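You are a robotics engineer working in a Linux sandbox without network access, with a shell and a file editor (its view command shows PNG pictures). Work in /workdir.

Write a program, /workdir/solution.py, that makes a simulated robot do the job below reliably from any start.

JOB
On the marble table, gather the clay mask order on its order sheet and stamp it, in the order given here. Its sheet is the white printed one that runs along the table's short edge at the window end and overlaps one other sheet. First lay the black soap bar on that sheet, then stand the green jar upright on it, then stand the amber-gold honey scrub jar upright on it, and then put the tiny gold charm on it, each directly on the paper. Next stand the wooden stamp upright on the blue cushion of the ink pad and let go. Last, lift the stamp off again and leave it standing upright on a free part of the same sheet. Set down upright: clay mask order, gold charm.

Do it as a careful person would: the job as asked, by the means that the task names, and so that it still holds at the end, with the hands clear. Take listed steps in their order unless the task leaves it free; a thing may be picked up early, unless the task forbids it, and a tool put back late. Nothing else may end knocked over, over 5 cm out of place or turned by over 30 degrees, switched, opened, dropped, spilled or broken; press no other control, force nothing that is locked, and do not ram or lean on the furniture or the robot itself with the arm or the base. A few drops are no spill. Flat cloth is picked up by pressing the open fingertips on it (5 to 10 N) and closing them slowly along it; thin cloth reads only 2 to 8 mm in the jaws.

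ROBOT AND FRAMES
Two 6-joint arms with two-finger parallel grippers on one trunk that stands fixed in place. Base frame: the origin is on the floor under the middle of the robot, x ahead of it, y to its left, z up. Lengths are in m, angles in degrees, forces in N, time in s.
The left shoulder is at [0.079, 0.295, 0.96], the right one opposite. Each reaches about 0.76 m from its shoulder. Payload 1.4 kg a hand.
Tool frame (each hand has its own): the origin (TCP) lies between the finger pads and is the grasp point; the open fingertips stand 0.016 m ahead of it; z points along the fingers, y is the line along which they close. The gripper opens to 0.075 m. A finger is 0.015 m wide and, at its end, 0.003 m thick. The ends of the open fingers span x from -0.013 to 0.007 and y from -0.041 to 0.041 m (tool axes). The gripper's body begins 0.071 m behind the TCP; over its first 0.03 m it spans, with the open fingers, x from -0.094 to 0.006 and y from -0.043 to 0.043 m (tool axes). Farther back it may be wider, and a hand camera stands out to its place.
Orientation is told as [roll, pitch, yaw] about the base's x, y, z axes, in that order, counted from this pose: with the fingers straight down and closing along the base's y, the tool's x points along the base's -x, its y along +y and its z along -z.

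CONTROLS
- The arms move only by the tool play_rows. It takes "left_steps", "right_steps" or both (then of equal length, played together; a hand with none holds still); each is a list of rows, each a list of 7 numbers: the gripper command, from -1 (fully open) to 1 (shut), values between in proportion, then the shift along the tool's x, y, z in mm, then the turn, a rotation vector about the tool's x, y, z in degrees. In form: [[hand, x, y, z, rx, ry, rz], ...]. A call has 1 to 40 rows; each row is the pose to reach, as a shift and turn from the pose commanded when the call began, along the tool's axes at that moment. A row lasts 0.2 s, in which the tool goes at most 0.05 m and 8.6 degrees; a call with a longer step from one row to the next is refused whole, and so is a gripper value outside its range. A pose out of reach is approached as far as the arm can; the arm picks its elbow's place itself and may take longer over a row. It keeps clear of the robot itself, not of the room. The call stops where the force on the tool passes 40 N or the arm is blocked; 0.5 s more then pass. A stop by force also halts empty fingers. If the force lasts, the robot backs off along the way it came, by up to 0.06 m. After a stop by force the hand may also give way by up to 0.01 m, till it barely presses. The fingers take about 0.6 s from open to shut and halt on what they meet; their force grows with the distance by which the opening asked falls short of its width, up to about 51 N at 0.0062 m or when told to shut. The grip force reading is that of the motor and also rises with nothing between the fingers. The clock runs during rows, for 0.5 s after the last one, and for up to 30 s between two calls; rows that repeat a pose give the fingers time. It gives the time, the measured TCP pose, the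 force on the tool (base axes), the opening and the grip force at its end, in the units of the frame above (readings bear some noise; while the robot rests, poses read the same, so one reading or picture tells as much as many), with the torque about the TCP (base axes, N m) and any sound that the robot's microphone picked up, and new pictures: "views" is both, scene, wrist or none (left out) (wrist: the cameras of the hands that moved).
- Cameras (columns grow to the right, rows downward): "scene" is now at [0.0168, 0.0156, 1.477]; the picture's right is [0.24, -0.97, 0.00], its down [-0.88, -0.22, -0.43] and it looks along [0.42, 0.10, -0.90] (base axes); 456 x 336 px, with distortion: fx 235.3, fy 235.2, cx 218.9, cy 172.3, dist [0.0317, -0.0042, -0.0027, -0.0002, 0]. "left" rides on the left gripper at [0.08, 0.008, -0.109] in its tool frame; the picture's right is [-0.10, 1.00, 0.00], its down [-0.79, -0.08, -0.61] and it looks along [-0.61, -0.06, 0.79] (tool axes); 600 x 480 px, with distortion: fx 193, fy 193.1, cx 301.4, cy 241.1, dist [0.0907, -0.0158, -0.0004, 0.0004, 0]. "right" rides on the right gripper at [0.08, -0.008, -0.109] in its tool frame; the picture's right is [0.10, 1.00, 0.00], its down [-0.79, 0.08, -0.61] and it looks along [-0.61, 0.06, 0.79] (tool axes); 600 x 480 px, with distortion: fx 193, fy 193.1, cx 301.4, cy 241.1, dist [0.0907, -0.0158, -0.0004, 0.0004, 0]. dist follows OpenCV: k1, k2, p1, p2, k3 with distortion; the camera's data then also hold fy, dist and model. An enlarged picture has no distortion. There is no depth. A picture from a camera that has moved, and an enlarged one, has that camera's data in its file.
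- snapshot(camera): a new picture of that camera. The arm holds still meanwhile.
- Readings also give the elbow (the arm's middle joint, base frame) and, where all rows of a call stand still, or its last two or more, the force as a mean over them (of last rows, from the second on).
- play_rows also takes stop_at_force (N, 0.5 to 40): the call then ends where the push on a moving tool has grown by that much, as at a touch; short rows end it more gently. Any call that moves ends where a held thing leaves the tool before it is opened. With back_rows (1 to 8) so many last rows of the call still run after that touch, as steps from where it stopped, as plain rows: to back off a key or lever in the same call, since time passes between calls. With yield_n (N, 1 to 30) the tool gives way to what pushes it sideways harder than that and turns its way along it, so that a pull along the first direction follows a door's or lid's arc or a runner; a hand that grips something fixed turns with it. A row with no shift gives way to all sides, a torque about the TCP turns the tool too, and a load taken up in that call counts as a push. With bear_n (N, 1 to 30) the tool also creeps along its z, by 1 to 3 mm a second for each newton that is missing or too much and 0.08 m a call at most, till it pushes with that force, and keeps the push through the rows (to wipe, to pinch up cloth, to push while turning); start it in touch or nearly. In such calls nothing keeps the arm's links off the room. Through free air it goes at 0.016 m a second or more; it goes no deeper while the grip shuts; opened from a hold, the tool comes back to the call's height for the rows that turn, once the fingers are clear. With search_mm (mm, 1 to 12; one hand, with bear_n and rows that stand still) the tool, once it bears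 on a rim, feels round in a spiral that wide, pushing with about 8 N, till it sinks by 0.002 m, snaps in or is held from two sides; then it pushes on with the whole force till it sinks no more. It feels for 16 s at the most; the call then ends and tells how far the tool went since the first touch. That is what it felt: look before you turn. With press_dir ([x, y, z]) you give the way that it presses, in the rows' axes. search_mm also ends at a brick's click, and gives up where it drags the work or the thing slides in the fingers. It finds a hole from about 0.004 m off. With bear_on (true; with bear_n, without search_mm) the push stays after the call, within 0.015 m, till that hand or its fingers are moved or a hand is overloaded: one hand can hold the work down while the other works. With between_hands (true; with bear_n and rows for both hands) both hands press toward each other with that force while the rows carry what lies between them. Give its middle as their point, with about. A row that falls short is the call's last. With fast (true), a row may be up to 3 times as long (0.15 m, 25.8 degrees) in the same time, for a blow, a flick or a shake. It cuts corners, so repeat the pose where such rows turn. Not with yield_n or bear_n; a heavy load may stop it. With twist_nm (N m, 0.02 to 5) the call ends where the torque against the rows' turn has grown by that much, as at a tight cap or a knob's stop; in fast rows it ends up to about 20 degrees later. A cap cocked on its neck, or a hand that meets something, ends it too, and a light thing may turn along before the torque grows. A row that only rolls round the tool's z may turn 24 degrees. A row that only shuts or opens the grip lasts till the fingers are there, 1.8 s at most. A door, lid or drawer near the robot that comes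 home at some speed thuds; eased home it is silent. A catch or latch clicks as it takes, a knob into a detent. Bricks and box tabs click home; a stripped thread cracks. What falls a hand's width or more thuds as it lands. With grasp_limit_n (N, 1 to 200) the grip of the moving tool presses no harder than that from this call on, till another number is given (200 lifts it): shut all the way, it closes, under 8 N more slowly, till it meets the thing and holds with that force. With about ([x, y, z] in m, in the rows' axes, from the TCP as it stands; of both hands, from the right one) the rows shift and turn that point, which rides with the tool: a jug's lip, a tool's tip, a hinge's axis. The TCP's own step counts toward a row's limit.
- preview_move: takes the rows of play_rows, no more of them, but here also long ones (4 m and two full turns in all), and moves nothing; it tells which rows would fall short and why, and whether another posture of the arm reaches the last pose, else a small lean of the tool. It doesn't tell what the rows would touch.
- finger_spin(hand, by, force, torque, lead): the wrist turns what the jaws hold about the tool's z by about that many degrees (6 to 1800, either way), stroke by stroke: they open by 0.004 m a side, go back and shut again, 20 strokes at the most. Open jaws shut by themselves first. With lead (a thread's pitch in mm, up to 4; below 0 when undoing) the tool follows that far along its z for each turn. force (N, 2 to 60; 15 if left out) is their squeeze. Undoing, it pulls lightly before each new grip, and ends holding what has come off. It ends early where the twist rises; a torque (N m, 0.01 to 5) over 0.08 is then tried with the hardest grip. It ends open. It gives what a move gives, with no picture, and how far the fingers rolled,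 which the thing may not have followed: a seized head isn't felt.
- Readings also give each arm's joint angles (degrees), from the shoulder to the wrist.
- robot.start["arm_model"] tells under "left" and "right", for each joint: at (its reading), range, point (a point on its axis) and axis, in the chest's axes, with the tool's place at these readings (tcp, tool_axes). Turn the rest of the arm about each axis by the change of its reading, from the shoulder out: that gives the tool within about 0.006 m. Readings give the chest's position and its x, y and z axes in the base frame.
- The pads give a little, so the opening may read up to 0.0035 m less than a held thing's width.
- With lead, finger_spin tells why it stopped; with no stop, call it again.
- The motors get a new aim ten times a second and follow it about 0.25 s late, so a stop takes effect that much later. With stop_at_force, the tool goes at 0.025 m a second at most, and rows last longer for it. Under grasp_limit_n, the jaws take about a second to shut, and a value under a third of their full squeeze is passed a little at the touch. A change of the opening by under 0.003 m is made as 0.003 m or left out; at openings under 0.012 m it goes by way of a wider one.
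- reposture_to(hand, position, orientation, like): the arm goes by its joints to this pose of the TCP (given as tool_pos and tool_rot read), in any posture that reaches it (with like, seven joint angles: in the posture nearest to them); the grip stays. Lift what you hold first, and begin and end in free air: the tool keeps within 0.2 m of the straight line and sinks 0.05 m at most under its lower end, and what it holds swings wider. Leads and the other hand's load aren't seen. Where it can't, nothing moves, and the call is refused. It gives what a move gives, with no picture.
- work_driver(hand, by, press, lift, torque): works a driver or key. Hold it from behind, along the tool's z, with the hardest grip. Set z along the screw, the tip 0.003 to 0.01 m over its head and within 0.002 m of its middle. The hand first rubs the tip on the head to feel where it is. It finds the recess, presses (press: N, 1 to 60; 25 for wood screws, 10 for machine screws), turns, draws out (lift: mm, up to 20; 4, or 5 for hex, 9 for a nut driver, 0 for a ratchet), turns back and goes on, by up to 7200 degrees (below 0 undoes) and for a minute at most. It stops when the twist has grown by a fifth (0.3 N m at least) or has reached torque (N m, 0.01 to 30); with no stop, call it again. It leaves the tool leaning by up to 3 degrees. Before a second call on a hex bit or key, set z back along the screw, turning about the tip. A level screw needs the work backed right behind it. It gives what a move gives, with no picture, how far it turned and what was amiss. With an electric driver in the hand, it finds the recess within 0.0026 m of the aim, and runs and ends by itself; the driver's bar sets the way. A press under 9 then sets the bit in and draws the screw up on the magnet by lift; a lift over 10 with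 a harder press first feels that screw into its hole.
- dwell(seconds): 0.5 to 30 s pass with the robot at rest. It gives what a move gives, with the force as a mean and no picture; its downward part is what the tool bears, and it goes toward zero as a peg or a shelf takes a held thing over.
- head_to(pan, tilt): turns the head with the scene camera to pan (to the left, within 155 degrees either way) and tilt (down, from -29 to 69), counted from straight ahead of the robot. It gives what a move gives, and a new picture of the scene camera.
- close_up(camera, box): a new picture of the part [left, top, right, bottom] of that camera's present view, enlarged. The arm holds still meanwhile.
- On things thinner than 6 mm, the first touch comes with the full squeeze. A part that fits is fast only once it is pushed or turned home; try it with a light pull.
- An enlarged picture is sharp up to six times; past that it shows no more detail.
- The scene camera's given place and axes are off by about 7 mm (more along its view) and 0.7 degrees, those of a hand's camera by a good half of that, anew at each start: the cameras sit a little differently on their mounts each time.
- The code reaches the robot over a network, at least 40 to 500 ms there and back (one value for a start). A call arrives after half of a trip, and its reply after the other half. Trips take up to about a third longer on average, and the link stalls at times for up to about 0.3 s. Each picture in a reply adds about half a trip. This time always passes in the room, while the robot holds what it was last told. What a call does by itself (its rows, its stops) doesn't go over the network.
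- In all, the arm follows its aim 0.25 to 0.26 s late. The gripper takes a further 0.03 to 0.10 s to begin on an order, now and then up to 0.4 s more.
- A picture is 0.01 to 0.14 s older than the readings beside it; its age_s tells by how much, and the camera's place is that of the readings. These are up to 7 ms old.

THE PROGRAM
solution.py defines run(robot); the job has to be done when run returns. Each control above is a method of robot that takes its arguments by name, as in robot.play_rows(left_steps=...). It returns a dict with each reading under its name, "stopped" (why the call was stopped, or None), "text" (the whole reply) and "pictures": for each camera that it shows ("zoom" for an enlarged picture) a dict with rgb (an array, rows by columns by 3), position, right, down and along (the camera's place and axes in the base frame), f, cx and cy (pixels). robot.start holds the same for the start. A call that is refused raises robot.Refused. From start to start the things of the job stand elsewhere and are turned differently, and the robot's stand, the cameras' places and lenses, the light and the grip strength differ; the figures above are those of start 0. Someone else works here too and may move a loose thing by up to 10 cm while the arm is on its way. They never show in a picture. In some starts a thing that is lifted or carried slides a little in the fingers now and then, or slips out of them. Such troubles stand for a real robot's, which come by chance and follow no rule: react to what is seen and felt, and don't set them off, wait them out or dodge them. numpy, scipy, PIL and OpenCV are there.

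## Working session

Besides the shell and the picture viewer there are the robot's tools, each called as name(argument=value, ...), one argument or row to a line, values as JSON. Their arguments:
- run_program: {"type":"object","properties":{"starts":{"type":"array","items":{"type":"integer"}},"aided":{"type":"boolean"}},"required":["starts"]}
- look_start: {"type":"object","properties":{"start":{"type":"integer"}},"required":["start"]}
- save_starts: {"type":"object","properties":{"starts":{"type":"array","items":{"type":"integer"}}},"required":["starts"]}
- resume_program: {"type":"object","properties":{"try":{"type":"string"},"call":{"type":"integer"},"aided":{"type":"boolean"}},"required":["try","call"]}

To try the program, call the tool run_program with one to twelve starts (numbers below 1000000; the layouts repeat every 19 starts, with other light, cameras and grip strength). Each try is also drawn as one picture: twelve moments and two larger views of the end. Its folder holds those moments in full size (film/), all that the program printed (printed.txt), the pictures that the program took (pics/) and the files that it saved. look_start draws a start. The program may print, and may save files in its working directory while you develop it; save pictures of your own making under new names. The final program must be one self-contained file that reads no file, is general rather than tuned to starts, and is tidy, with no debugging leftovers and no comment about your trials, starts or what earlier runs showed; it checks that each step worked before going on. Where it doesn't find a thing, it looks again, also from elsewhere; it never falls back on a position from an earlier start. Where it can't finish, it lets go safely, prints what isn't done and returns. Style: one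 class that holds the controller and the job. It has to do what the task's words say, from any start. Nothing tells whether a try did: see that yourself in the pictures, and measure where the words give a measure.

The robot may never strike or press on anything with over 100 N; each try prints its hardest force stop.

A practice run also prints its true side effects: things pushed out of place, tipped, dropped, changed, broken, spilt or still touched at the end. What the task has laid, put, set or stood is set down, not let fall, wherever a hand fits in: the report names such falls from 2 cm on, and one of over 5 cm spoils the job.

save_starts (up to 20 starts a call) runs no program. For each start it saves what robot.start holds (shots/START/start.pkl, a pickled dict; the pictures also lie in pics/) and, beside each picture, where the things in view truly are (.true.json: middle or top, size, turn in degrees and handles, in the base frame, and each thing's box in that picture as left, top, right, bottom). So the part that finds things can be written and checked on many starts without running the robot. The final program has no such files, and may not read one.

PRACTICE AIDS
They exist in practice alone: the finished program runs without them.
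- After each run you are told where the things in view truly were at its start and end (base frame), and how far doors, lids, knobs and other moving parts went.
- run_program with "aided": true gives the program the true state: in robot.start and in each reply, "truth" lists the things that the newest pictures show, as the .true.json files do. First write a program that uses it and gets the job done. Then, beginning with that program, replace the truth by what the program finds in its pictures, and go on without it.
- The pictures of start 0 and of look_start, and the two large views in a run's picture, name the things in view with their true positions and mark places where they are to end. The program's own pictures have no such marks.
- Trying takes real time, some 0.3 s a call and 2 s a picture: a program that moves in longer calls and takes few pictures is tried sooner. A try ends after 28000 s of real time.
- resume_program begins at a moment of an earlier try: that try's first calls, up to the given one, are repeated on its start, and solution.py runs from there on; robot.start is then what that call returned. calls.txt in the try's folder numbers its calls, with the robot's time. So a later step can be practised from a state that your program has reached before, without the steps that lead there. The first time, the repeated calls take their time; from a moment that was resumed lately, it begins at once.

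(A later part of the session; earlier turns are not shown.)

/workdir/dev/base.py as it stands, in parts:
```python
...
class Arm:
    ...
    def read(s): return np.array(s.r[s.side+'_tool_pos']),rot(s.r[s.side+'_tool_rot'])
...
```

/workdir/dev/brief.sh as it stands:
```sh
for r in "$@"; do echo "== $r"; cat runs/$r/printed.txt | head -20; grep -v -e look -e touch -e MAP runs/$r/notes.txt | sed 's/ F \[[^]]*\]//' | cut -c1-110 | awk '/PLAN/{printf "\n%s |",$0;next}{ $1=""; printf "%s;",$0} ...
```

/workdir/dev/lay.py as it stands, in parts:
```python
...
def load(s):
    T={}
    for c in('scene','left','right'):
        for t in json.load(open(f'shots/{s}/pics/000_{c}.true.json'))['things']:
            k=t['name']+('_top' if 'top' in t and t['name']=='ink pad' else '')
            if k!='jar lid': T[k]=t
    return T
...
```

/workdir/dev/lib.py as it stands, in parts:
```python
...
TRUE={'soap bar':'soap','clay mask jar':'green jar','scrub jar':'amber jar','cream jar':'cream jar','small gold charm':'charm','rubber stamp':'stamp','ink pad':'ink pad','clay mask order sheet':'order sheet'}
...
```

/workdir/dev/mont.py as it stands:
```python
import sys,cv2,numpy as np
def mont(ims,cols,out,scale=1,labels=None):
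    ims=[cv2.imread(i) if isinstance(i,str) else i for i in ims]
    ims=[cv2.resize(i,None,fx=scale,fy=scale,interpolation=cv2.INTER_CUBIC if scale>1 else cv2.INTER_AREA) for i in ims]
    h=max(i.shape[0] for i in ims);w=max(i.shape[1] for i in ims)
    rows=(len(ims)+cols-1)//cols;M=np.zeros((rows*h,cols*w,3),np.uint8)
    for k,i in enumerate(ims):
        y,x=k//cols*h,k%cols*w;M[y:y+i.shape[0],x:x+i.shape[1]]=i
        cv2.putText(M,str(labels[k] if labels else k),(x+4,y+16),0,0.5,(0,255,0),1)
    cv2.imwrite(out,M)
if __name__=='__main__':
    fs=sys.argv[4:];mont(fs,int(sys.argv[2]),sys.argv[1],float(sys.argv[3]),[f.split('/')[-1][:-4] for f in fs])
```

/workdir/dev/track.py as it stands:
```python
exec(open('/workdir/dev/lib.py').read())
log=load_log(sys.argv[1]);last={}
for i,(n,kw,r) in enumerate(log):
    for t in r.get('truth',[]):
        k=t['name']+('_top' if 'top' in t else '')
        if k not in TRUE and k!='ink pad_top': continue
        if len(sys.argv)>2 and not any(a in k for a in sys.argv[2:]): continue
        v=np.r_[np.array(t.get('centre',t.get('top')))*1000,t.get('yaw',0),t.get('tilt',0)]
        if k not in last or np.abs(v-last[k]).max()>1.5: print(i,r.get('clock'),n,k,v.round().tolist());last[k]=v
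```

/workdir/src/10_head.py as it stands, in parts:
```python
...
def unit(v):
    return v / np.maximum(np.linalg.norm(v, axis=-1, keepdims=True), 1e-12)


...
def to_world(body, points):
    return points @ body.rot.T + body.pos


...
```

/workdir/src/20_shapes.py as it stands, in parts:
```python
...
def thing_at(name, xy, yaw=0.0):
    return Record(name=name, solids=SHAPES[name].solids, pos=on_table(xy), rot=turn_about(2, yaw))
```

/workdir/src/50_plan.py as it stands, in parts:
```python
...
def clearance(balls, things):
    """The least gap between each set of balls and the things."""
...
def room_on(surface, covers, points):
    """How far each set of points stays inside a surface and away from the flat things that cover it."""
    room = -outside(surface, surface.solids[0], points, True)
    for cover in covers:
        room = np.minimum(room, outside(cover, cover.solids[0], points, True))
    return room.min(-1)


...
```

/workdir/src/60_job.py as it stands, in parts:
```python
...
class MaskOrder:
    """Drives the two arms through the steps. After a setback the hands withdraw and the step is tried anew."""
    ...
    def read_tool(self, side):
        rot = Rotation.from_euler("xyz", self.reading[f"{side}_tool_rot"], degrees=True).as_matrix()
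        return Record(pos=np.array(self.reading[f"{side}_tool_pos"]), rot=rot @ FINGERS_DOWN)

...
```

```bash
cd /workdir; cat > dev/judge.py <<'EOF'
"judge aided logs: margins on sheet / pad, tilts, gaps, how far things were nudged while not held"
exec(open('/workdir/dev/lib.py').read())
np.set_printoptions(precision=0)
NAMES=['soap','green jar','amber jar','charm','stamp']
def inside(c,p):
    c=np.array(c)[:,:2];m=c.mean(0);d=[]
    for a,b in zip(c,np.roll(c,-1,0)):
        n=unit(np.array([b[1]-a[1],a[0]-b[0]]));n*=np.sign(n@(m-a));d.append((p[:,:2]-a)@n)
    return np.min(d,0)
def body(n,t):
    b=thing_at(n,t['centre'],np.radians(t['yaw']));return b
for run in sys.argv[1:]:
    log=pickle.load(open(f'/workdir/runs/{run}/log.pkl','rb'));S={};held=None;pad=[];nudge={};top={};J=MaskOrder.__new__(MaskOrder);J.reading=log[0][2];first={};seq=[];maxt={}
    for i,(n,kw,r) in enumerate(log):
        J.reading={**J.reading,**r};old=dict(S)
        for t in r.get('truth',[]):
            k=TRUE.get(t['name'],t['name'])
            if k=='ink pad' and 'top' not in t: continue
            S[k]=t;first.setdefault(k,t)
        was=held
        if n=='play_rows':
            s='left' if 'left_steps' in kw else 'right';shut=kw[s+'_steps'][-1][0]>0.99
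            if shut and held is None: held=min([k for k in NAMES if k in S],key=lambda k:np.linalg.norm(S[k]['centre']-J.read_tool(s).pos))
            if not shut and held: seq.append(held[:2]);held=None
        for k in NAMES+['cream jar']:
            if k in S: maxt[k]=max(maxt.get(k,0),S[k]['tilt'])
            if k in S and k in old and k not in(held,was):
                d=np.linalg.norm(np.array(S[k]['centre'])-old[k]['centre'])*1000
                if d>4: nudge.setdefault(k[:5],[]).append(f"{d:.0f}@{i}")
        if held and held in S: top[held]=max(top.get(held,0),S[held]['centre'][2]-first[held]['centre'][2])
        if n=='snapshot' and kw['camera']=='scene' and 'stamp' in S and S['stamp']['centre'][2]>0.808:
            P=thing_at('ink pad',S['ink pad']['top'],np.radians(S['ink pad']['yaw']));b=body('stamp',S['stamp'])
            pad.append(f"{1000*room_on(P,[],to_world(b,b.solids[0].corners)):.0f}t{S['stamp']['tilt']}")
    B={k:body(k,S[k]) for k in NAMES if k in S};pts={k:to_world(b,np.vstack([p.at for p in b.solids])) for k,b in B.items()}
    m=[f"{1000*inside(S['order sheet']['own_corners'],pts[k]).min():.0f}" for k in B]
    sh=np.array(S['order sheet']['own_corners']);sh0=np.array(first['order sheet']['own_corners'])
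    other=S.get('bath salts order sheet');om=''
    if other: om=f" oth {min(-1000*inside(other['own_corners'],pts[k]).max() for k in B):.0f}"
    gap=min((clearance(np.c_[pts[k],0*pts[k][:,0]],[B[j] for j in B if j!=k]),k) for k in B)
    print(run[4:],'.'.join(seq),'| in',' '.join(m)+om,'| tilt',[S[k]['tilt'] for k in B],'max',max(maxt.values()),'| gap',round(gap[0]*1000),'| pad',' '.join(pad),'| sheet',round(1000*np.abs(sh-sh0).max()),'| high',[round(1000*top.get(k,0)) for k in NAMES],'|',nudge)
EOF
python3 dev/judge.py $(ls runs | grep -E '^(039|040|044)') | sed "s/'//g"; bash dev/brief.sh 044_start109 044_start159 | grep -e soap -e arm; python3 dev/track.py 044_start159 | awk '$1>0' | head -12
```

```text
start38 so.gr.am.ch.st.st | in 19 33 25 27 21 oth 9 | tilt [0, 0, 0, 3, 0] max 3 | gap 10 | pad 14t0 | sheet 41 | high [25, 26, 28, 88, 39] | {green: [8@184], amber: [25@184, 6@185], charm: [19@184, 4@185]}
start39 so.gr.am.ch.st.st | in 16 32 28 34 28 oth 18 | tilt [0, 0, 0, 0, 0] max 2 | gap 9 | pad 13t0 | sheet 11 | high [20, 25, 26, 62, 40] | {green: [4@185], amber: [5@185], charm: [5@185]}
start40 so.gr.am.ch.st.st | in 23 32 15 21 29 oth 13 | tilt [0, 0, 0, 0, 0] max 2 | gap 22 | pad 14t0 | sheet 1 | high [38, 29, 75, 72, 39] | {}
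start41 so.gr.am.ch.st.st | in 23 31 47 31 27 oth 15 | tilt [0, 0, 0, 0, 0] max 1 | gap 16 | pad 15t0 | sheet 12 | high [20, 19, 19, 77, 38] | {}
start42 so.gr.am.ch.st.st | in 22 32 36 34 26 oth 11 | tilt [0, 0, 0, 0, 0] max 7 | gap 17 | pad 11t0 | sheet 1 | high [35, 25, 19, 79, 48] | {}
start43 so.so.gr.am.ch.st.st.st | in 26 17 29 22 17 oth 17 | tilt [0, 0, 0, 0, 0] max 8 | gap 17 | pad 0t0 2t0 | sheet 10 | high [42, 22, 76, 71, 40] | {charm: [52@135], stamp: [7@206]}
start44 so.gr.am.ch.st.st | in 17 33 30 24 21 oth 14 | tilt [0, 0, 0, 0, 0] max 2 | gap 23 | pad 12t0 | sheet 2 | high [17, 26, 25, 80, 41] | {}
start45 so.gr.am.ch.st.st | in 15 32 28 31 22 oth 13 | tilt [0, 0, 0, 0, 0] max 2 | gap 9 | pad 14t0 | sheet 2 | high [17, 25, 26, 74, 44] | {}
start46 so.gr.am.ch.st.st | in 17 29 28 34 28 oth 12 | tilt [0, 0, 0, 0, 0] max 3 | gap 17 | pad 14t0 | sheet 0 | high [44, 25, 75, 40, 64] | {}
start47 so.gr.am.ch.st.st | in 16 31 24 24 34 oth 13 | tilt [0, 0, 0, 0, 0] max 2 | gap 25 | pad 14t0 | sheet 15 | high [17, 26, 19, 73, 38] | {green: [5@173], amber: [12@173], charm: [14@173]}
start48 so.gr.am.ch.st.st | in 14 31 25 22 26 oth 16 | tilt [0, 0, 0, 0, 0] max 2 | gap 15 | pad 13t0 | sheet 5 | high [49, 24, 28, 71, 44] | {}
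start49 so.gr.am.ch.st.st | in 19 31 23 21 20 oth 17 | tilt [0, 0, 0, 0, 0] max 5 | gap 20 | pad 14t0 | sheet 3 | high [18, 21, 63, 83, 42] | {}
start50 so.gr.am.ch.st.st | in 11 35 29 35 27 oth 15 | tilt [0, 0, 0, 0, 0] max 2 | gap 20 | pad 15t0 | sheet 0 | high [27, 26, 26, 74, 39] | {}
start51 so.gr.am.ch.st.st | in 17 31 27 30 27 oth 9 | tilt [0, 0, 0, 0, 0] max 2 | gap 16 | pad 15t0 | sheet 2 | high [30, 28, 29, 60, 40] | {}
start52  | in -170 -74 -77 -48 -201 | tilt [0, 0, 0, 0, 0] max 0 | gap 37 | pad  | sheet 0 | high [0, 0, 0, 0, 0] | {}
start53 so.gr.am.ch.st.st | in 14 35 29 32 22 oth 16 | tilt [0, 0, 0, 0, 0] max 2 | gap 19 | pad 15t0 | sheet 1 | high [25, 25, 26, 66, 39] | {}
start54 so.gr.am.ch.st.st | in 16 32 24 30 32 oth 12 | tilt [0, 0, 0, 0, 10] max 11 | gap 20 | pad 16t0 | sheet 1 | high [42, 22, 21, 70, 41] | {charm: [4@124, 6@125]}
start55 so.gr.am.ch.st.st | in 18 32 27 29 20 oth 10 | tilt [0, 0, 0, 0, 0] max 4 | gap 14 | pad 14t0 | sheet 6 | high [32, 28, 21, 74, 47] | {}
start56 so.gr.am | in 16 35 24 -15 -174 oth 14 | tilt [0, 0, 0, 0, 0] max 2 | gap 26 | pad  | sheet 1 | high [33, 23, 64, 0, 0] | {}
start57 so.gr.am.ch.st.st | in 19 36 13 25 30 oth 12 | tilt [0, 0, 0, 0, 0] max 3 | gap 19 | pad 15t0 | sheet 1 | high [17, 21, 47, 30, 63] | {}
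start109 so.gr.am.ch.st.st | in 19 30 26 25 22 oth 11 | tilt [0, 0, 0, 0, 0] max 2 | gap 17 | pad 16t0 | sheet 3 | high [49, 24, 74, 72, 39] | {}
start130 so.gr.am.ch.st.st | in 13 32 28 32 26 oth 15 | tilt [0, 0, 0, 0, 0] max 3 | gap 21 | pad 15t0 | sheet 10 | high [43, 28, 21, 82, 42] | {}
start138 so.gr.am.ch.st.st | in 17 33 29 24 33 oth 16 | tilt [0, 0, 0, 0, 0] max 5 | gap 19 | pad 16t0 | sheet 10 | high [18, 24, 28, 70, 39] | {}
start159 so.so.gr.am.ch.st.st | in 21 31 27 33 24 oth 17 | tilt [0, 0, 0, 0, 0] max 6 | gap 18 | pad 11t0 | sheet 2 | high [41, 21, 66, 77, 39] | {}
start52 so.gr.am.ch.st.st | in 15 33 30 28 25 oth 17 | tilt [0, 0, 0, 0, 0] max 3 | gap 16 | pad 15t0 | sheet 1 | high [55, 29, 21, 82, 44] | {}
start56 so.gr.am.ch.st.st | in 15 25 43 19 21 oth 18 | tilt [0, 0, 0, 0, 0] max 3 | gap 16 | pad 15t0 | sheet 2 | high [36, 42, 21, 40, 48] | {}
Setback: the fingers don't get round the soap.
[28] PLAN soap right cost 4.7 tilt 49 to [558.3 -41.68] | at[-6.8 0.2 -1.2] w 0.075 0.0; at[-1.1 0.5 6.1] w 0.075 0.1; at[-8.7 -0.1 -3.7] w 0.075 0.1; at[-10.1 1.5 0.2] w 0.075 0.0; the fingers don't get round the soap;
[57] PLAN soap right cost 6.5 tilt 51 to [ 624.87 -110.8 ] | at[ 1.4 -1. 3.7] w 0.075 0.1; grip[ 3.4 -2.1 5.5] w 0.0567 25.8; down[2.1 4.5 1.7] w 0.0549 24.8; open [0. 0. 0.] w 0.075 0.2;
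[141] PLAN charm right cost 2.6 tilt 46 to [517.97 70.99] | at[-0.5 0.1 0.5] w 0.0301 0.1; grip[-1. -0.6 0.3] w 0.0062 37.7; down[-1.1 -0.3 -1.9] w 0.0062 37.4; open [0. 0. 0.] w 0.0325 0.0;
Setback: the right arm didn't get there: stopped in row 5 (right hand): the held thing left the tool; the commanded pose is now the measured one.
[28] PLAN soap right cost 2.9 tilt 42 to [617.39 -68.52] | at[2.3 1.4 4.6] w 0.075 0.0; grip[5. 0.8 5. ] w 0.0552 25.8; the right arm didn't get there: stopped in row 5 (right hand): the held thing left the tool; the comman; open [0. 0. 0.] w 0.075 0.0;
[50] PLAN soap right cost 3.3 tilt 47 to [617.63 -56.5 ] | at[-1.7 1.7 -1. ] w 0.075 0.0; grip[ 0.4 0.8 -1.2] w 0.0554 25.7; down[-0.5 0.8 -2.6] w 0.0552 25.4; open [0. 0. 0.] w 0.075 0.1;
[134] PLAN charm left cost 1.8 tilt 37 to [594.76 87.56] | at[ 0.4 -1. -0.6] w 0.032 0.2; grip[ 0.9 -0.3 0.8] w 0.0062 40.2; down[ 1.5 -0.1 -0.7] w 0.0062 39.7; open [0. 0. 0.] w 0.0322 0.1;
10 20.8 play_rows cream jar [810.0, 315.0, 785.0, -165.0, 0.0]
36 72.7 play_rows soap bar [509.0, -237.0, 772.0, -39.0, 0.0]
37 75.3 play_rows soap bar [502.0, -240.0, 772.0, -41.0, 0.0]
59 111.4 play_rows soap bar [500.0, -239.0, 813.0, -40.0, 1.0]
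60 117.2 play_rows soap bar [616.0, -57.0, 803.0, 68.0, 6.0]
62 119.3 play_rows soap bar [626.0, -56.0, 801.0, 68.0, 2.0]
63 120.7 play_rows soap bar [615.0, -57.0, 777.0, 67.0, 1.0]
64 122.3 play_rows soap bar [616.0, -56.0, 773.0, 67.0, 1.0]
65 123.9 play_rows soap bar [617.0, -53.0, 773.0, 69.0, 1.0]
67 126.5 play_rows soap bar [616.0, -54.0, 772.0, 72.0, 0.0]
89 176.3 play_rows clay mask jar [504.0, 8.0, 801.0, 180.0, 2.0]
90 177.7 play_rows clay mask jar [509.0, 10.0, 805.0, 179.0, 0.0]
```

```bash
cd /workdir; ls; wc -l src/*.py; cat dev/build.py; ls runs 2>/dev/null | tail -20
```

```text
dev
pics
runs
shots
solution.py
src
src_bak1
src_bak2
src_bak3
src_bak4
start0
v
   74 src/10_head.py
  102 src/20_shapes.py
  252 src/30_vision.py
  171 src/40_find.py
  117 src/45_hand.py
  180 src/50_plan.py
  539 src/60_job.py
 1435 total
"python3 dev/build.py [extra files]  -> solution.py"
import glob,sys
s=''.join(open(f).read() for f in sorted(glob.glob('/workdir/src/[0-9]*.py')))
for f in sys.argv[1:]: s+='\n\n'+open('/workdir/dev/'+f).read()
open('/workdir/solution.py','w').write(s);compile(s,'solution.py','exec');print(len(s.splitlines()),'lines')
039_start44
039_start45
040_start46
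040_start47
040_start48
040_start49
040_start50
040_start51
040_start52
040_start53
040_start54
040_start55
040_start56
040_start57
044_start109
044_start130
044_start138
044_start159
044_start52
044_start56
```

```bash
cd /workdir; cat src/60_job.py
```

```text
# ---------------------------------------------------------------- the controller and the job

STEPS = (("soap", "order sheet"), ("green jar", "order sheet"), ("amber jar", "order sheet"),
         ("charm", "order sheet"), ("stamp", "ink pad"), ("stamp", "order sheet"))
INKING = STEPS[4]
THINGS = ("ink pad", *JARS, "soap", "stamp", "charm")
PARKING = {"left": ([0.22, 0.5, 1.0], 0.8), "right": ([0.22, -0.5, 1.0], -0.8)}
# Turn aside from the sheet, reach, and the hand's own turn and tilt.
CALIBRATION_POSES = ((0.0, 0.42, 0.0, 0.1), (0.2, 0.5, -0.5, 0.4), (-0.2, 0.48, 0.5, 0.3), (0.0, 0.5, 0.0, 0.2))
CLEAR_OUTLINE = 0.48  # the share of a thing's outline that lies on edges of the picture if it stands as mapped
ATTEMPTS = 5
SETBACKS = (RuntimeError, ValueError)  # what a move or a check raises, and what a fit to a poor picture may


class MaskOrder:
    """Drives the two arms through the steps. After a setback the hands withdraw and the step is tried anew."""

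    def __init__(self, robot):
        self.robot, self.reading = robot, robot.start
        self.arms = [self.new_arm(side) for side in SHOULDERS]
        self.table, self.mat, self.sheets = None, None, []
        self.things, self.last_seen, self.clutter = {}, {}, []
        self.head_fix = Record(pos=np.zeros(3), rot=np.eye(3))
        self.done = []
        self.random = np.random.default_rng(0)

    # ------------------------------------------------------------ moving

    def call(self, control, **arguments):
        try:
            reply = getattr(self.robot, control)(**arguments)
        except self.robot.Refused as refusal:
            raise RuntimeError(f"{control} was refused: {refusal}") from refusal
        self.reading = {**self.reading, **reply}
        return reply

    def new_arm(self, side):
        joints, tool = self.read_joints(side), self.read_tool(side)
        camera = view_of(self.reading["pictures"][side])
        return Record(side=side, command=tool, command_known=False, target=joints, sense=np.zeros(6), bias=np.zeros(6),
                      opening=FULL_OPENING, clear_opening=FULL_OPENING, held=None, taken_at=None,
                      errors=np.zeros(15), doubt=np.diag(ERROR_SPREAD ** 2), seen_at=joints,
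                      mount=Record(pos=to_local(tool, camera.pos), rot=tool.rot.T @ camera.rot))

    def read_tool(self, side):
        rot = Rotation.from_euler("xyz", self.reading[f"{side}_tool_rot"], degrees=True).as_matrix()
        return Record(pos=np.array(self.reading[f"{side}_tool_pos"]), rot=rot @ FINGERS_DOWN)

    def read_joints(self, side):
        """The six joints, counted as in LINKS and made to agree with the finer reading of the TCP."""
        angles, sign = np.radians(self.reading[f"{side}_joint angles"]), -1 if side == "left" else 1
        joints = (angles[[0, 1, 3, 4, 5, 6]] - [0, 0, 0, 0, np.pi / 2, 0]) * [sign, 1, 1, 1, sign, sign]
        rates = error_rates(side, joints, np.zeros(15))[3:, :6]
        missing = self.read_tool(side).pos - tool_pose(side, joints).pos
        return joints + rates.T @ np.linalg.solve(rates @ rates.T + 0.002 * np.eye(3), missing)

    def tool(self, arm):
        """Where the tool truly is, as far as is known."""
        return tool_pose(arm.side, self.read_joints(arm.side), arm.errors)

    def commands_for(self, arm, path):
        """Poses to command, one a row, for a path of the joints; each aims ahead by what friction holds back."""
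        poses = [arm.command]
        for joints in path:
            arm.sense, arm.target = np.clip(arm.sense + (joints - arm.target) / 0.001, -1, 1), joints
            reach = np.linalg.norm((poses[-1].pos - SHOULDERS[arm.side])[:2])
            aim = tool_pose(arm.side, joints + arm.bias + arm.sense * (FRICTION[0] + (reach - 0.5) * FRICTION[1]))
            spin, shift = twist_between(aim, poses[-1]).reshape(2, 3)
            rows = int(max(np.linalg.norm(spin) / 0.145, np.linalg.norm(shift) / 0.048)) + 1
            poses += [Record(pos=aim.pos + share * shift, rot=turn(share * spin) @ aim.rot)
                      for share in np.arange(rows)[::-1] / rows]
        return poses[1:]

    def play(self, arm, path, **options):
        """Take the joints along a path, with the fingers going to the arm's opening."""
        poses = self.commands_for(arm, path)
        for first in range(0, len(poses), 40):
            rows, start = [], arm.command
            for arm.command in poses[first:first + 40]:
                spin, shift = twist_between(start, arm.command).reshape(2, 3) @ start.rot
                rows.append(np.hstack([1 - 2 * arm.opening / FULL_OPENING, 1000 * shift, np.degrees(spin)]).tolist())
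            reply = self.call("play_rows", **{f"{arm.side}_steps": rows}, **options)
            if reply["stopped"] or "short by" in reply["text"]:
                arm.command, arm.target = self.read_tool(arm.side), self.read_joints(arm.side)
                arm.command_known, arm.sense, arm.bias = False, np.zeros(6), np.zeros(6)
                raise RuntimeError(f"the {arm.side} arm didn't get there: {reply['stopped'] or 'out of reach'}")

    def follow(self, arm, waypoints, step=0.024, **options):
        """Go through joint waypoints at so many metres a row, easing in and out."""
        waypoints = np.vstack([arm.target, waypoints])
        fine = np.vstack([np.linspace(a, b, 8, endpoint=False) for a, b in zip(waypoints, waypoints[1:])] + [waypoints[-1]])
        poses = tool_pose(arm.side, fine)
        spins = Rotation.from_matrix(poses.rot[1:] @ poses.rot[:-1].transpose(0, 2, 1)).magnitude()
        rows = np.cumsum(np.append(0, np.maximum(np.linalg.norm(np.diff(poses.pos, axis=0), axis=1) / step, spins / 0.085)))
        count = int(rows[-1]) + 3
        paces = np.minimum(np.minimum(np.arange(count) + 1, count - np.arange(count)) / 2.5, 1.0)
        marks = np.cumsum(paces) / paces.sum() * rows[-1]
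        self.play(arm, np.transpose([np.interp(marks, rows, column) for column in fine.T]), **options)

    def line_to(self, arm, pos, rot, step=0.012, **options):
        """Go straight to a pose."""
        start = tool_pose(arm.side, arm.target, arm.errors)
        shares = np.linspace(0, 1, 7)[1:, None]
        self.follow(arm, joints_for(arm.side, start.pos + shares * (pos - start.pos),
                                    turn(shares * turn_between(start.rot, rot)) @ start.rot, arm.errors), step, **options)

    def descend(self, arm, pos, rot, heights):
        """Sink toward a pose by stages in free air, making up at each for what the arm lagged at the last."""
        for height in heights:
            joints = self.read_joints(arm.side)
            arm.bias, arm.target = np.clip(arm.bias + arm.target - joints, -0.03, 0.03), joints
            self.line_to(arm, pos + height * UP, rot, 0.008)

    def press(self, arm, pos, rot, depth):
        """Aim below a pose, and a little back, so that the soft arm presses down without skidding forward."""
        self.line_to(arm, pos - depth * (UP + 0.9 * rot[:, 2] * [1, 1, 0]), rot, 0.004)

    def touch_down(self, arm, pos, rot):
        """Sink to a pose and on, till what lies below holds the hand back."""
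        self.descend(arm, pos, rot, [0.016, 0.008])
        self.line_to(arm, pos, rot, 0.004)
        for depth in (0.007, 0.012, 0.018):
            self.press(arm, pos, rot, depth)
            self.note("touch", arm, pos, depth)
            if self.tool(arm).pos[2] > pos[2] - depth + 0.004:
                break

    def travel(self, arm, pos, rot, balls):
        """Rise no higher than it takes to pass everything even with a sagging arm, and cross to above a pose."""
        start, obstacles = tool_pose(arm.side, arm.target, arm.errors), self.obstacles(self.things)
        ends = [(start.pos, start.rot), (pos, rot)]
        for level in np.arange(0.025, 0.2, 0.008):
            raised = [p + max(level - height_of(placed(balls, p, r)), 0) * UP for p, r in ends]
            path = np.linspace(*[joints_for(arm.side, p, r, arm.errors) for p, (_, r) in zip(raised, ends)], 30)
            swept = tool_pose(arm.side, path, arm.errors)
            swept = placed(balls, swept.pos - 0.008 * UP, swept.rot)
            if min(clearance(swept, obstacles).min(), height_of(swept).min()) > 0.012:
                break
        if raised[0][2] > start.pos[2] + 0.001:
            self.line_to(arm, raised[0], start.rot)
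            if self.tool(arm).pos[2] < raised[0][2] - 0.006:
                self.descend(arm, raised[0], start.rot, [0.0])
        self.follow(arm, path[-1:], 0.016 if arm.held else 0.024)

    def set_opening(self, arm, opening, **options):
        arm.opening = opening
        self.play(arm, [arm.target] * 3, **options)
        return self.reading[f"{arm.side}_opening"]

    def park(self, arm):
        """Go out of the head's view. Rows count from the commanded pose, so one in doubt is set outright here."""
        pos, heading = PARKING[arm.side]
        joints = joints_for(arm.side, np.array(pos), leaning(heading, 0.0))
        if np.abs(joints - arm.target).max() > 0.02:
            self.follow(arm, [joints])
        if not arm.command_known:
            orientation = Rotation.from_matrix(arm.command.rot @ FINGERS_DOWN).as_euler("xyz", degrees=True)
            self.call("reposture_to", hand=arm.side, position=arm.command.pos.tolist(), orientation=orientation.tolist(),
                      like=list(self.reading[f"{arm.side}_joint angles"]))
            arm.command_known = True

    # ------------------------------------------------------------ seeing

    def flat_things(self):
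        return [self.table] + self.sheets + ([self.mat] if self.mat else [])

    def picture(self, camera, box=None):
        if box is None:
            return view_of(self.call("snapshot", camera=camera)["pictures"][camera])
        return view_of(self.call("close_up", camera=camera, box=box)["pictures"]["zoom"])

    def hand_picture(self, arm):
        view = self.picture(arm.side)
        view.joints = self.read_joints(arm.side)
        return view

    def close_ups(self, camera, view, spots, radius):
        """Enlarged pictures that reach so far to the sides of some spots."""
        size, views = np.array(view.blind.shape[::-1]), []
        for spot in spots:
            half = np.minimum(radius * view.focal[0] / np.linalg.norm(spot - view.pos) / size[0], 0.5) * size
            middle = np.clip(project(view, spot), half, size - half)
            views.append(self.picture(camera, np.round(np.append(middle - half, middle + half)).astype(int).tolist()))
        return views

    def head_top_view(self, whole):
        """The near end of the table as the head sees it, enlarged and stitched."""
        views = [whole] + self.close_ups("scene", whole, to_world(self.table, grid([0.3], [0.0], [0.0])), 0.55)
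        views += self.close_ups("scene", whole, to_world(self.table, grid([0.13], [-0.28, 0.0, 0.28], [0.0])), 0.24)
        top = top_view([carried(self.head_fix, view) for view in views], 0.00125)
        read_colours(top)
        return top

    def find_workplace(self):
        """Find the table and the sheets, and correct the head camera's tilt and height by their known sizes."""
        for pan, tilt in ((0, 52), (20, 48), (-20, 48), (0, 40), (50, 50), (-50, 50)):
            whole = view_of(self.call("head_to", pan=pan, tilt=tilt)["pictures"]["scene"])
            rough = top_view([whole], 0.003)
            read_colours(rough)
            self.table = find_table(rough)
            top = self.head_top_view(whole)
            self.table = find_table(top)
            self.sheets = find_sheets(top, self.table)
            if not self.sheets:
                continue
            nominal = Record(pos=top.pos, rot=top.rot)
            freedoms = [freedom(top, np.array([0.012, 0.012, 0, 0, 0, 0.012]))]
            freedoms += [freedom(thing, SLIDING) for thing in self.flat_things()]
            fit = fit_edges(top, self.flat_things(), freedoms, (24, 16, 12, 8, 6, 4, 3, 3))
            if min(fit.support.values()) > 0.35:
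                self.head_fix = motion_between(nominal, top)
                self.mat = find_mat(top, self.table)
                return top
        raise RuntimeError("the table with the order sheet is not to be seen")

    def map_things(self, top):
        """Find the things and whatever else is in the way."""
        self.last_seen.update(self.things)
        self.things = {}
        for name in THINGS:
            thing = find_thing(name, top, self.table, list(self.things.values()), self.last_seen.get(name))
            if thing is not None:
                self.things[name] = thing
        things = list(self.things.values())
        fit = fit_edges(top, self.flat_things() + things, [freedom(thing, SLIDING) for thing in self.sheets + things])
        for thing in things:
            thing.support = fit.support[thing.name]
        if fit.support["order sheet"] < 0.35:
            self.sheets = find_sheets(top, self.table) or self.sheets
            fit_edges(top, self.flat_things() + things, [freedom(sheet, SLIDING) for sheet in self.sheets])
        self.clutter = find_clutter(top, self.table, [TRUNK] + things + self.flat_things()[3:])
        self.note("map", None, fit, None)

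    def look(self, arm, view=None):
        """Learn where a hand truly is by matching the map to its camera's picture."""
        view = view or self.hand_picture(arm)
        drift = np.diag(ERROR_DRIFT ** 2) * min(np.abs(view.joints - arm.seen_at).sum() + 0.1, 1.5)
        arm.seen_at, tool = view.joints, tool_pose(arm.side, view.joints, arm.errors)
        view.pos, view.rot = to_world(tool, arm.mount.pos), tool.rot @ arm.mount.rot
        mask_hand(view, tool, self.reading[f"{arm.side}_opening"])
        if arm.held:
            view.blind |= silhouette(view, [carried(tool, arm.held)], 8)
        rates = error_rates(arm.side, view.joints, arm.errors)
        fit = self.match(view, tool, rates, arm.doubt + drift)
        if fit.share < 0.72:
            wider = self.match(view, tool, rates, arm.doubt + np.diag((4 * ERROR_DRIFT) ** 2))
            fit = wider if wider.share > fit.share + 0.03 else fit
        if fit.matched:
            arm.errors, arm.doubt = arm.errors + fit.correction, fit.doubt
        return fit

    def match(self, view, tool, rates, doubt):
        """Fit a hand camera to the map, and tell what that says about the arm's errors and their covariance."""
        root = np.linalg.cholesky(rates @ doubt @ rates.T)
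        camera, things = Record(**vars(view)), [Record(**vars(thing)) for thing in self.things.values()]
        scene, free = self.flat_things() + things, freedom(camera, root, tool.pos)
        search_edges(camera, scene, [free], [b for b in (14, 10, 7, 5, 3.5, 2.5) if b < 3 + 250 * np.linalg.norm(root[:3])])
        fit = fit_edges(camera, scene, [free] + [freedom(thing, SLIDING / 6) for thing in things])
        gain = doubt @ rates.T @ np.linalg.inv(root.T)
        fit.correction, fit.doubt = gain @ free.amount, doubt - gain @ (np.eye(6) - fit.covariance[:6, :6]) @ gain.T
        fit.view, fit.things, fit.matched = camera, {thing.name: thing for thing in things}, fit.share > 0.55
        fit.twist = root @ free.amount
        return fit

    def check_view(self, arm, name, lenient):
        """Look whether everything, and one thing above all, is still where the map has it; refine that one."""
        fit = self.look(arm)
        self.note("look", arm, fit, name)
        for other in [name] + ([] if lenient else list(self.things)):
            points = 4 if other == name and name in self.things else 40
            if fit.points[other] >= points and fit.support[other] < (0.55 if other == name and not lenient else 0.3):
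                raise RuntimeError(f"the {other} is not where it was")
        if not fit.matched and not lenient:
            raise RuntimeError(f"the {arm.side} hand's view doesn't agree with the map")
        if name in self.things:
            self.things[name] = fit.things[name]

    def calibrate(self, arm):
        """Look at the sheet from several places, to learn the camera's mount and the arm's errors."""
        ahead = self.sheets[0].pos - SHOULDERS[arm.side]
        bearing, views, shift, matches = np.arctan2(ahead[1], ahead[0]), [], None, 0
        for attempt in range(9):
            aside, reach, heading, tilt = CALIBRATION_POSES[attempt % len(CALIBRATION_POSES)]
            pos = SHOULDERS[arm.side] + turn_about(2, bearing + aside) @ [reach, 0, 0.01 * attempt - 0.03]
            self.follow(arm, [joints_for(arm.side, pos, leaning(bearing + heading, tilt))])
            views.append(self.hand_picture(arm))
            if shift is None and len(views) >= 3:
                shift = fingertip_shift(views, arm.mount)
                if shift is not None:
                    arm.mount.pos = arm.mount.pos - shift
            while views and shift is not None:
                matches += self.look(arm, views.pop(0)).matched
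            if matches >= 3:
                self.note("text", None, f"mount {shift * 1000} after {attempt + 1}", None)
                return self.park(arm)
        raise RuntimeError(f"the {arm.side} hand's camera doesn't recognise the table")

    def inspect(self, spot):
        """A top view round a spot by the nearer hand's camera, and that camera's own view; or None."""
        arm = min(self.arms, key=lambda arm: np.linalg.norm(spot - SHOULDERS[arm.side]))
        ahead = (spot - SHOULDERS[arm.side])[:2]
        pos = on_table(SHOULDERS[arm.side][:2] + unit(ahead) * np.clip(np.linalg.norm(ahead), 0.25, 0.48), 0.17)
        for other in self.arms:
            if other is not arm:
                self.park(other)
        self.follow(arm, [joints_for(arm.side, pos, leaning(np.arctan2(ahead[1], ahead[0]), 0.15), arm.errors)])
        fit = self.look(arm)
        top = top_view([fit.view], 0.00125)
        cells = pixel_on_table(top, np.dstack(np.meshgrid(*[np.arange(n) for n in top.blind.shape[::-1]])))
        top.blind |= np.linalg.norm((cells - top.pos)[..., :2], axis=-1) > 0.35
        covered = silhouette(top, self.flat_things()[1:] + list(self.things.values()), 4)
        bare = (table_margin(self.table, cells) > 0) & (covered == 0)
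        if not fit.matched or (bare & (top.blind == 0)).sum() < 2000:
            return None
        read_colours(top, bare)
        return top, fit.view

    def search(self, name):
        """Look for a thing with the hand cameras: where it was or seems to be, then all over the table's end."""
        best = self.things.pop(name, None)
        clues = [thing.pos for thing in (self.last_seen.get(name), best) if thing]
        sweep = to_world(self.table, grid([0.1, 0.28], [-0.4, -0.2, 0.0, 0.2, 0.4], [0.0]))
        for top, view in filter(None, map(self.inspect, clues + list(sweep))):
            others = list(self.things.values())
            thing = find_thing(name, top, self.table, others, self.last_seen.get(name))
            self.note("search", None, top, thing)
            if thing:
                thing.support = fit_edges(view, others + [thing], [freedom(thing, SLIDING)]).support[name]
                if thing.support > CLEAR_OUTLINE:
                    best = thing
                    break
        if best:
            self.things[name] = best
        for arm in self.arms:
            self.park(arm)

    def survey(self):
        """Map the table anew from the head, and check with the hands on what is missing, unclear or seems moved."""
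        expected = dict(self.things)
        self.map_things(self.head_top_view(self.picture("scene")))
        for name in ("ink pad", *GRIPS):
            found, before = self.things.get(name), expected.get(name)
            if not found or found.support < CLEAR_OUTLINE or (before and np.linalg.norm(found.pos - before.pos) > 0.02):
                self.search(name)

    # ------------------------------------------------------------ the job

    def obstacles(self, things):
        return [TRUNK] + self.clutter + list(things.values())

    def surface(self, name):
        """A surface to set things on, and the flat things that cover parts of it."""
        return (self.sheets[0], self.flat_things()[2:]) if name == "order sheet" else (self.things[name], [])

    def plan(self, steps):
        """The way to do the first of some steps that leaves most room for the others."""
        things, names, choices = dict(self.things), [], []
        for name, onto in steps:
            found = []
            if name in things and (onto in self.things or onto == "order sheet"):
                thing = things.pop(name)
                for arm in self.arms:
                    grips = grips_on(thing, arm, self.obstacles(things), self.random)
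                    if len(grips.cost):
                        found.append(transfers(thing, arm, grips, *self.surface(onto), self.obstacles(things), self.random))
            if any(len(ways.cost) for ways in found):
                ways = Record(**{key: np.concatenate([vars(ways)[key] for ways in found]) for key in vars(found[0])})
                names.append(name)
                choices.append(subset(ways, ways.cost < ways.cost.min() + 15))
                if onto == "ink pad":
                    things[name] = set_down_as(name, subset(ways, ways.cost.argmin()))
            elif not names:
                return None
        return best_first_way(names, choices)

    def approach(self, arm, name, way, lenient):
        """Bring the open fingers round a thing, looking on the way whether it is still where it was."""
        grip, thing = GRIPS[name], self.things[name]
        offset, rot = way.grip_pos - thing.pos, way.grip_rot
        arm.opening, arm.clear_opening, hand = grip.opening, grip.opening, hand_balls(grip.opening)
        self.travel(arm, way.grip_pos + (TRAVEL_HEIGHT - height_of(placed(hand, way.grip_pos, rot))) * UP, rot, hand)
        self.check_view(arm, name, lenient)
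        top = max(to_world(thing, part.corners)[:, 2].max() for part in thing.solids) - TABLE_Z
        hover = top + 0.015 - height_of(placed(hand[hand[:, 3] == 0], way.grip_pos, rot))
        for slack in (1.0, 1.0, 1.3, 1.6):
            self.descend(arm, self.things[name].pos + offset, rot, [hover])
            self.check_view(arm, name, lenient)
            if grip.floor:
                self.descend(arm, self.things[name].pos + offset, rot, [0.009, 0.001])
            else:
                self.touch_down(arm, self.things[name].pos + offset, rot)
            self.check_view(arm, name, True)
            self.note("at", arm, self.things[name].pos + offset, name)
            if np.linalg.norm(self.tool(arm).pos - self.things[name].pos - offset) < slack * grip.tolerance:
                return
        raise RuntimeError(f"the fingers don't get round the {name}")

    def grasp(self, arm, name, way):
        grip = GRIPS[name]
        width = self.set_opening(arm, 0.0, grasp_limit_n=grip.force)
        self.note("grip", arm, way.grip_pos, name)
        if not 0.7 * grip.width < width + 0.002 < grip.width + 0.014:
            raise RuntimeError(f"the fingers shut to {1000 * width:.0f} mm on the {name}")
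        arm.taken_at, self.last_seen[name] = self.tool(arm), self.things.pop(name)
        arm.held = Record(**vars(self.last_seen[name]))
        arm.held.pos, arm.held.rot = to_local(arm.taken_at, arm.held.pos), way.rot.T @ turn_about(2, way.yaw)

    def carry(self, arm, pos, rot):
        """Bring the held thing to above a pose of the tool."""
        load = placed(balls_of(arm.held), arm.held.pos, arm.held.rot)
        self.travel(arm, pos, rot, np.vstack([hand_balls(GRIPS[arm.held.name].width), load]))

    def set_down(self, arm, pos, rot):
        """Lower the held thing till it stands."""
        self.touch_down(arm, pos, rot)
        self.note("down", arm, pos, arm.held.name)
        thing = carried(self.tool(arm), arm.held)
        thing.pos[2], thing.rot = (pos + rot @ arm.held.pos)[2], turn_about(2, yaw_of(thing.rot))
        self.things[thing.name], arm.held = thing, None

    def settle(self, arm):
        """Let a thing that has been set down sink flat in a slack grip, while the hand presses on."""
        aim = tool_pose(arm.side, arm.target, arm.errors)
        self.set_opening(arm, 0.0, grasp_limit_n=1)
        self.press(arm, aim.pos, aim.rot, 0.006)
        self.set_opening(arm, self.call("dwell", seconds=10.0)[f"{arm.side}_opening"] + 0.005)

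    def let_go(self, arm):
        """Stop pressing, then open the fingers by stages."""
        arm.held, arm.target = None, self.read_joints(arm.side)
        width = self.set_opening(arm, arm.opening)
        for opening in (width + 0.003, width + 0.008, arm.clear_opening):
            self.set_opening(arm, min(opening, FULL_OPENING))
        self.note("open", arm, self.tool(arm).pos, "")

    def put(self, arm, onto, way, lenient):
        """Carry the held thing to its place, look whether that is still free, and set it down."""
        place = to_local(self.surface(onto)[0], way.place)
        self.carry(arm, way.pos, way.rot)
        self.check_view(arm, onto, lenient)
        self.set_down(arm, to_world(self.surface(onto)[0], place) - way.rot @ arm.held.pos, way.rot)

    def put_back(self, arm, in_place):
        """Set the held thing down where it was taken, or else right below the hand."""
        pos, rot = arm.taken_at.pos, arm.taken_at.rot
        if in_place:
            tool = self.tool(arm)
            pos, rot = np.append(tool.pos[:2], pos[2]), tool.rot
        else:
            self.carry(arm, pos, rot)
            self.look(arm)
        self.set_down(arm, pos, rot)

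    def withdraw(self, arm, in_place):
        """Put back what the hand still holds, let go, rise straight up out of the things, and park."""
        if arm.held and self.call("dwell", seconds=1.0)[f"{arm.side}_opening"] > GRIPS[arm.held.name].width / 3:
            self.put_back(arm, in_place)
        if arm.opening < arm.clear_opening:
            self.let_go(arm)
        tool = self.tool(arm)
        rise = TRAVEL_HEIGHT - height_of(placed(hand_balls(arm.opening), tool.pos, tool.rot))
        if rise > 0.005:
            self.line_to(arm, tool.pos + rise * UP, tool.rot)
        self.park(arm)

    def clear_hands(self):
        for attempt in range(4):
            try:
                for arm in self.arms:
                    self.withdraw(arm, in_place=attempt > 1)
                return
            except SETBACKS as setback:
                print(f"Setback: {setback}.")
        raise RuntimeError("the hands don't get clear")

    def stands_on(self, name, onto):
        if name not in self.things or (onto != "order sheet" and onto not in self.things):
            return False
        thing = self.things[name]
        return room_on(*self.surface(onto), to_world(thing, balls_of(thing)[:, :3])) > -0.004

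    def review(self, latest):
        """Strike out the steps whose things aren't where they belong; the latest must also show its upright outline."""
        self.done = [step for step in self.done if step == INKING or self.stands_on(*step)]
        if latest in self.done and not (self.stands_on(*latest) and self.things[latest[0]].support > CLEAR_OUTLINE):
            self.done.remove(latest)

    def steps_left(self):
        return [step for step in STEPS if step not in self.done]

    def do_step(self, name, onto, lenient):
        way = self.plan(self.steps_left())
        if way is None:
            raise RuntimeError(f"there is no way to bring the {name} to the {onto}")
        arm = next(arm for arm in self.arms if arm.side == way.side)
        self.note("plan", arm, way, name)
        self.approach(arm, name, way, lenient)
        self.grasp(arm, name, way)
        self.put(arm, onto, way, lenient)
        self.done.append((name, onto))
        if name == "soap":
            self.settle(arm)

    def note(self, *what):
        pass

    def work(self):
        """Take the steps in order. One counts as done once it is seen to be, and while it stays so."""
        self.clear_hands()
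        self.map_things(self.find_workplace())
        for arm in self.arms:
            self.calibrate(arm)
        self.survey()
        tried = []
        while self.steps_left() and tried.count(self.steps_left()[0]) < ATTEMPTS:
            step = self.steps_left()[0]
            try:
                self.do_step(*step, lenient=tried.count(step) > 1)
            except SETBACKS as setback:
                print(f"Setback: {setback}.")
                self.note("text", None, setback, None)
            tried.append(step)
            self.clear_hands()
            self.survey()
            self.review(step)

    def run(self):
        try:
            self.work()
        except SETBACKS as failure:
            print(f"Giving up: {failure}.")
        for name, onto in self.steps_left():
            print(f"Not done: the {name} onto the {onto}.")


def run(robot):
    MaskOrder(robot).run()
```

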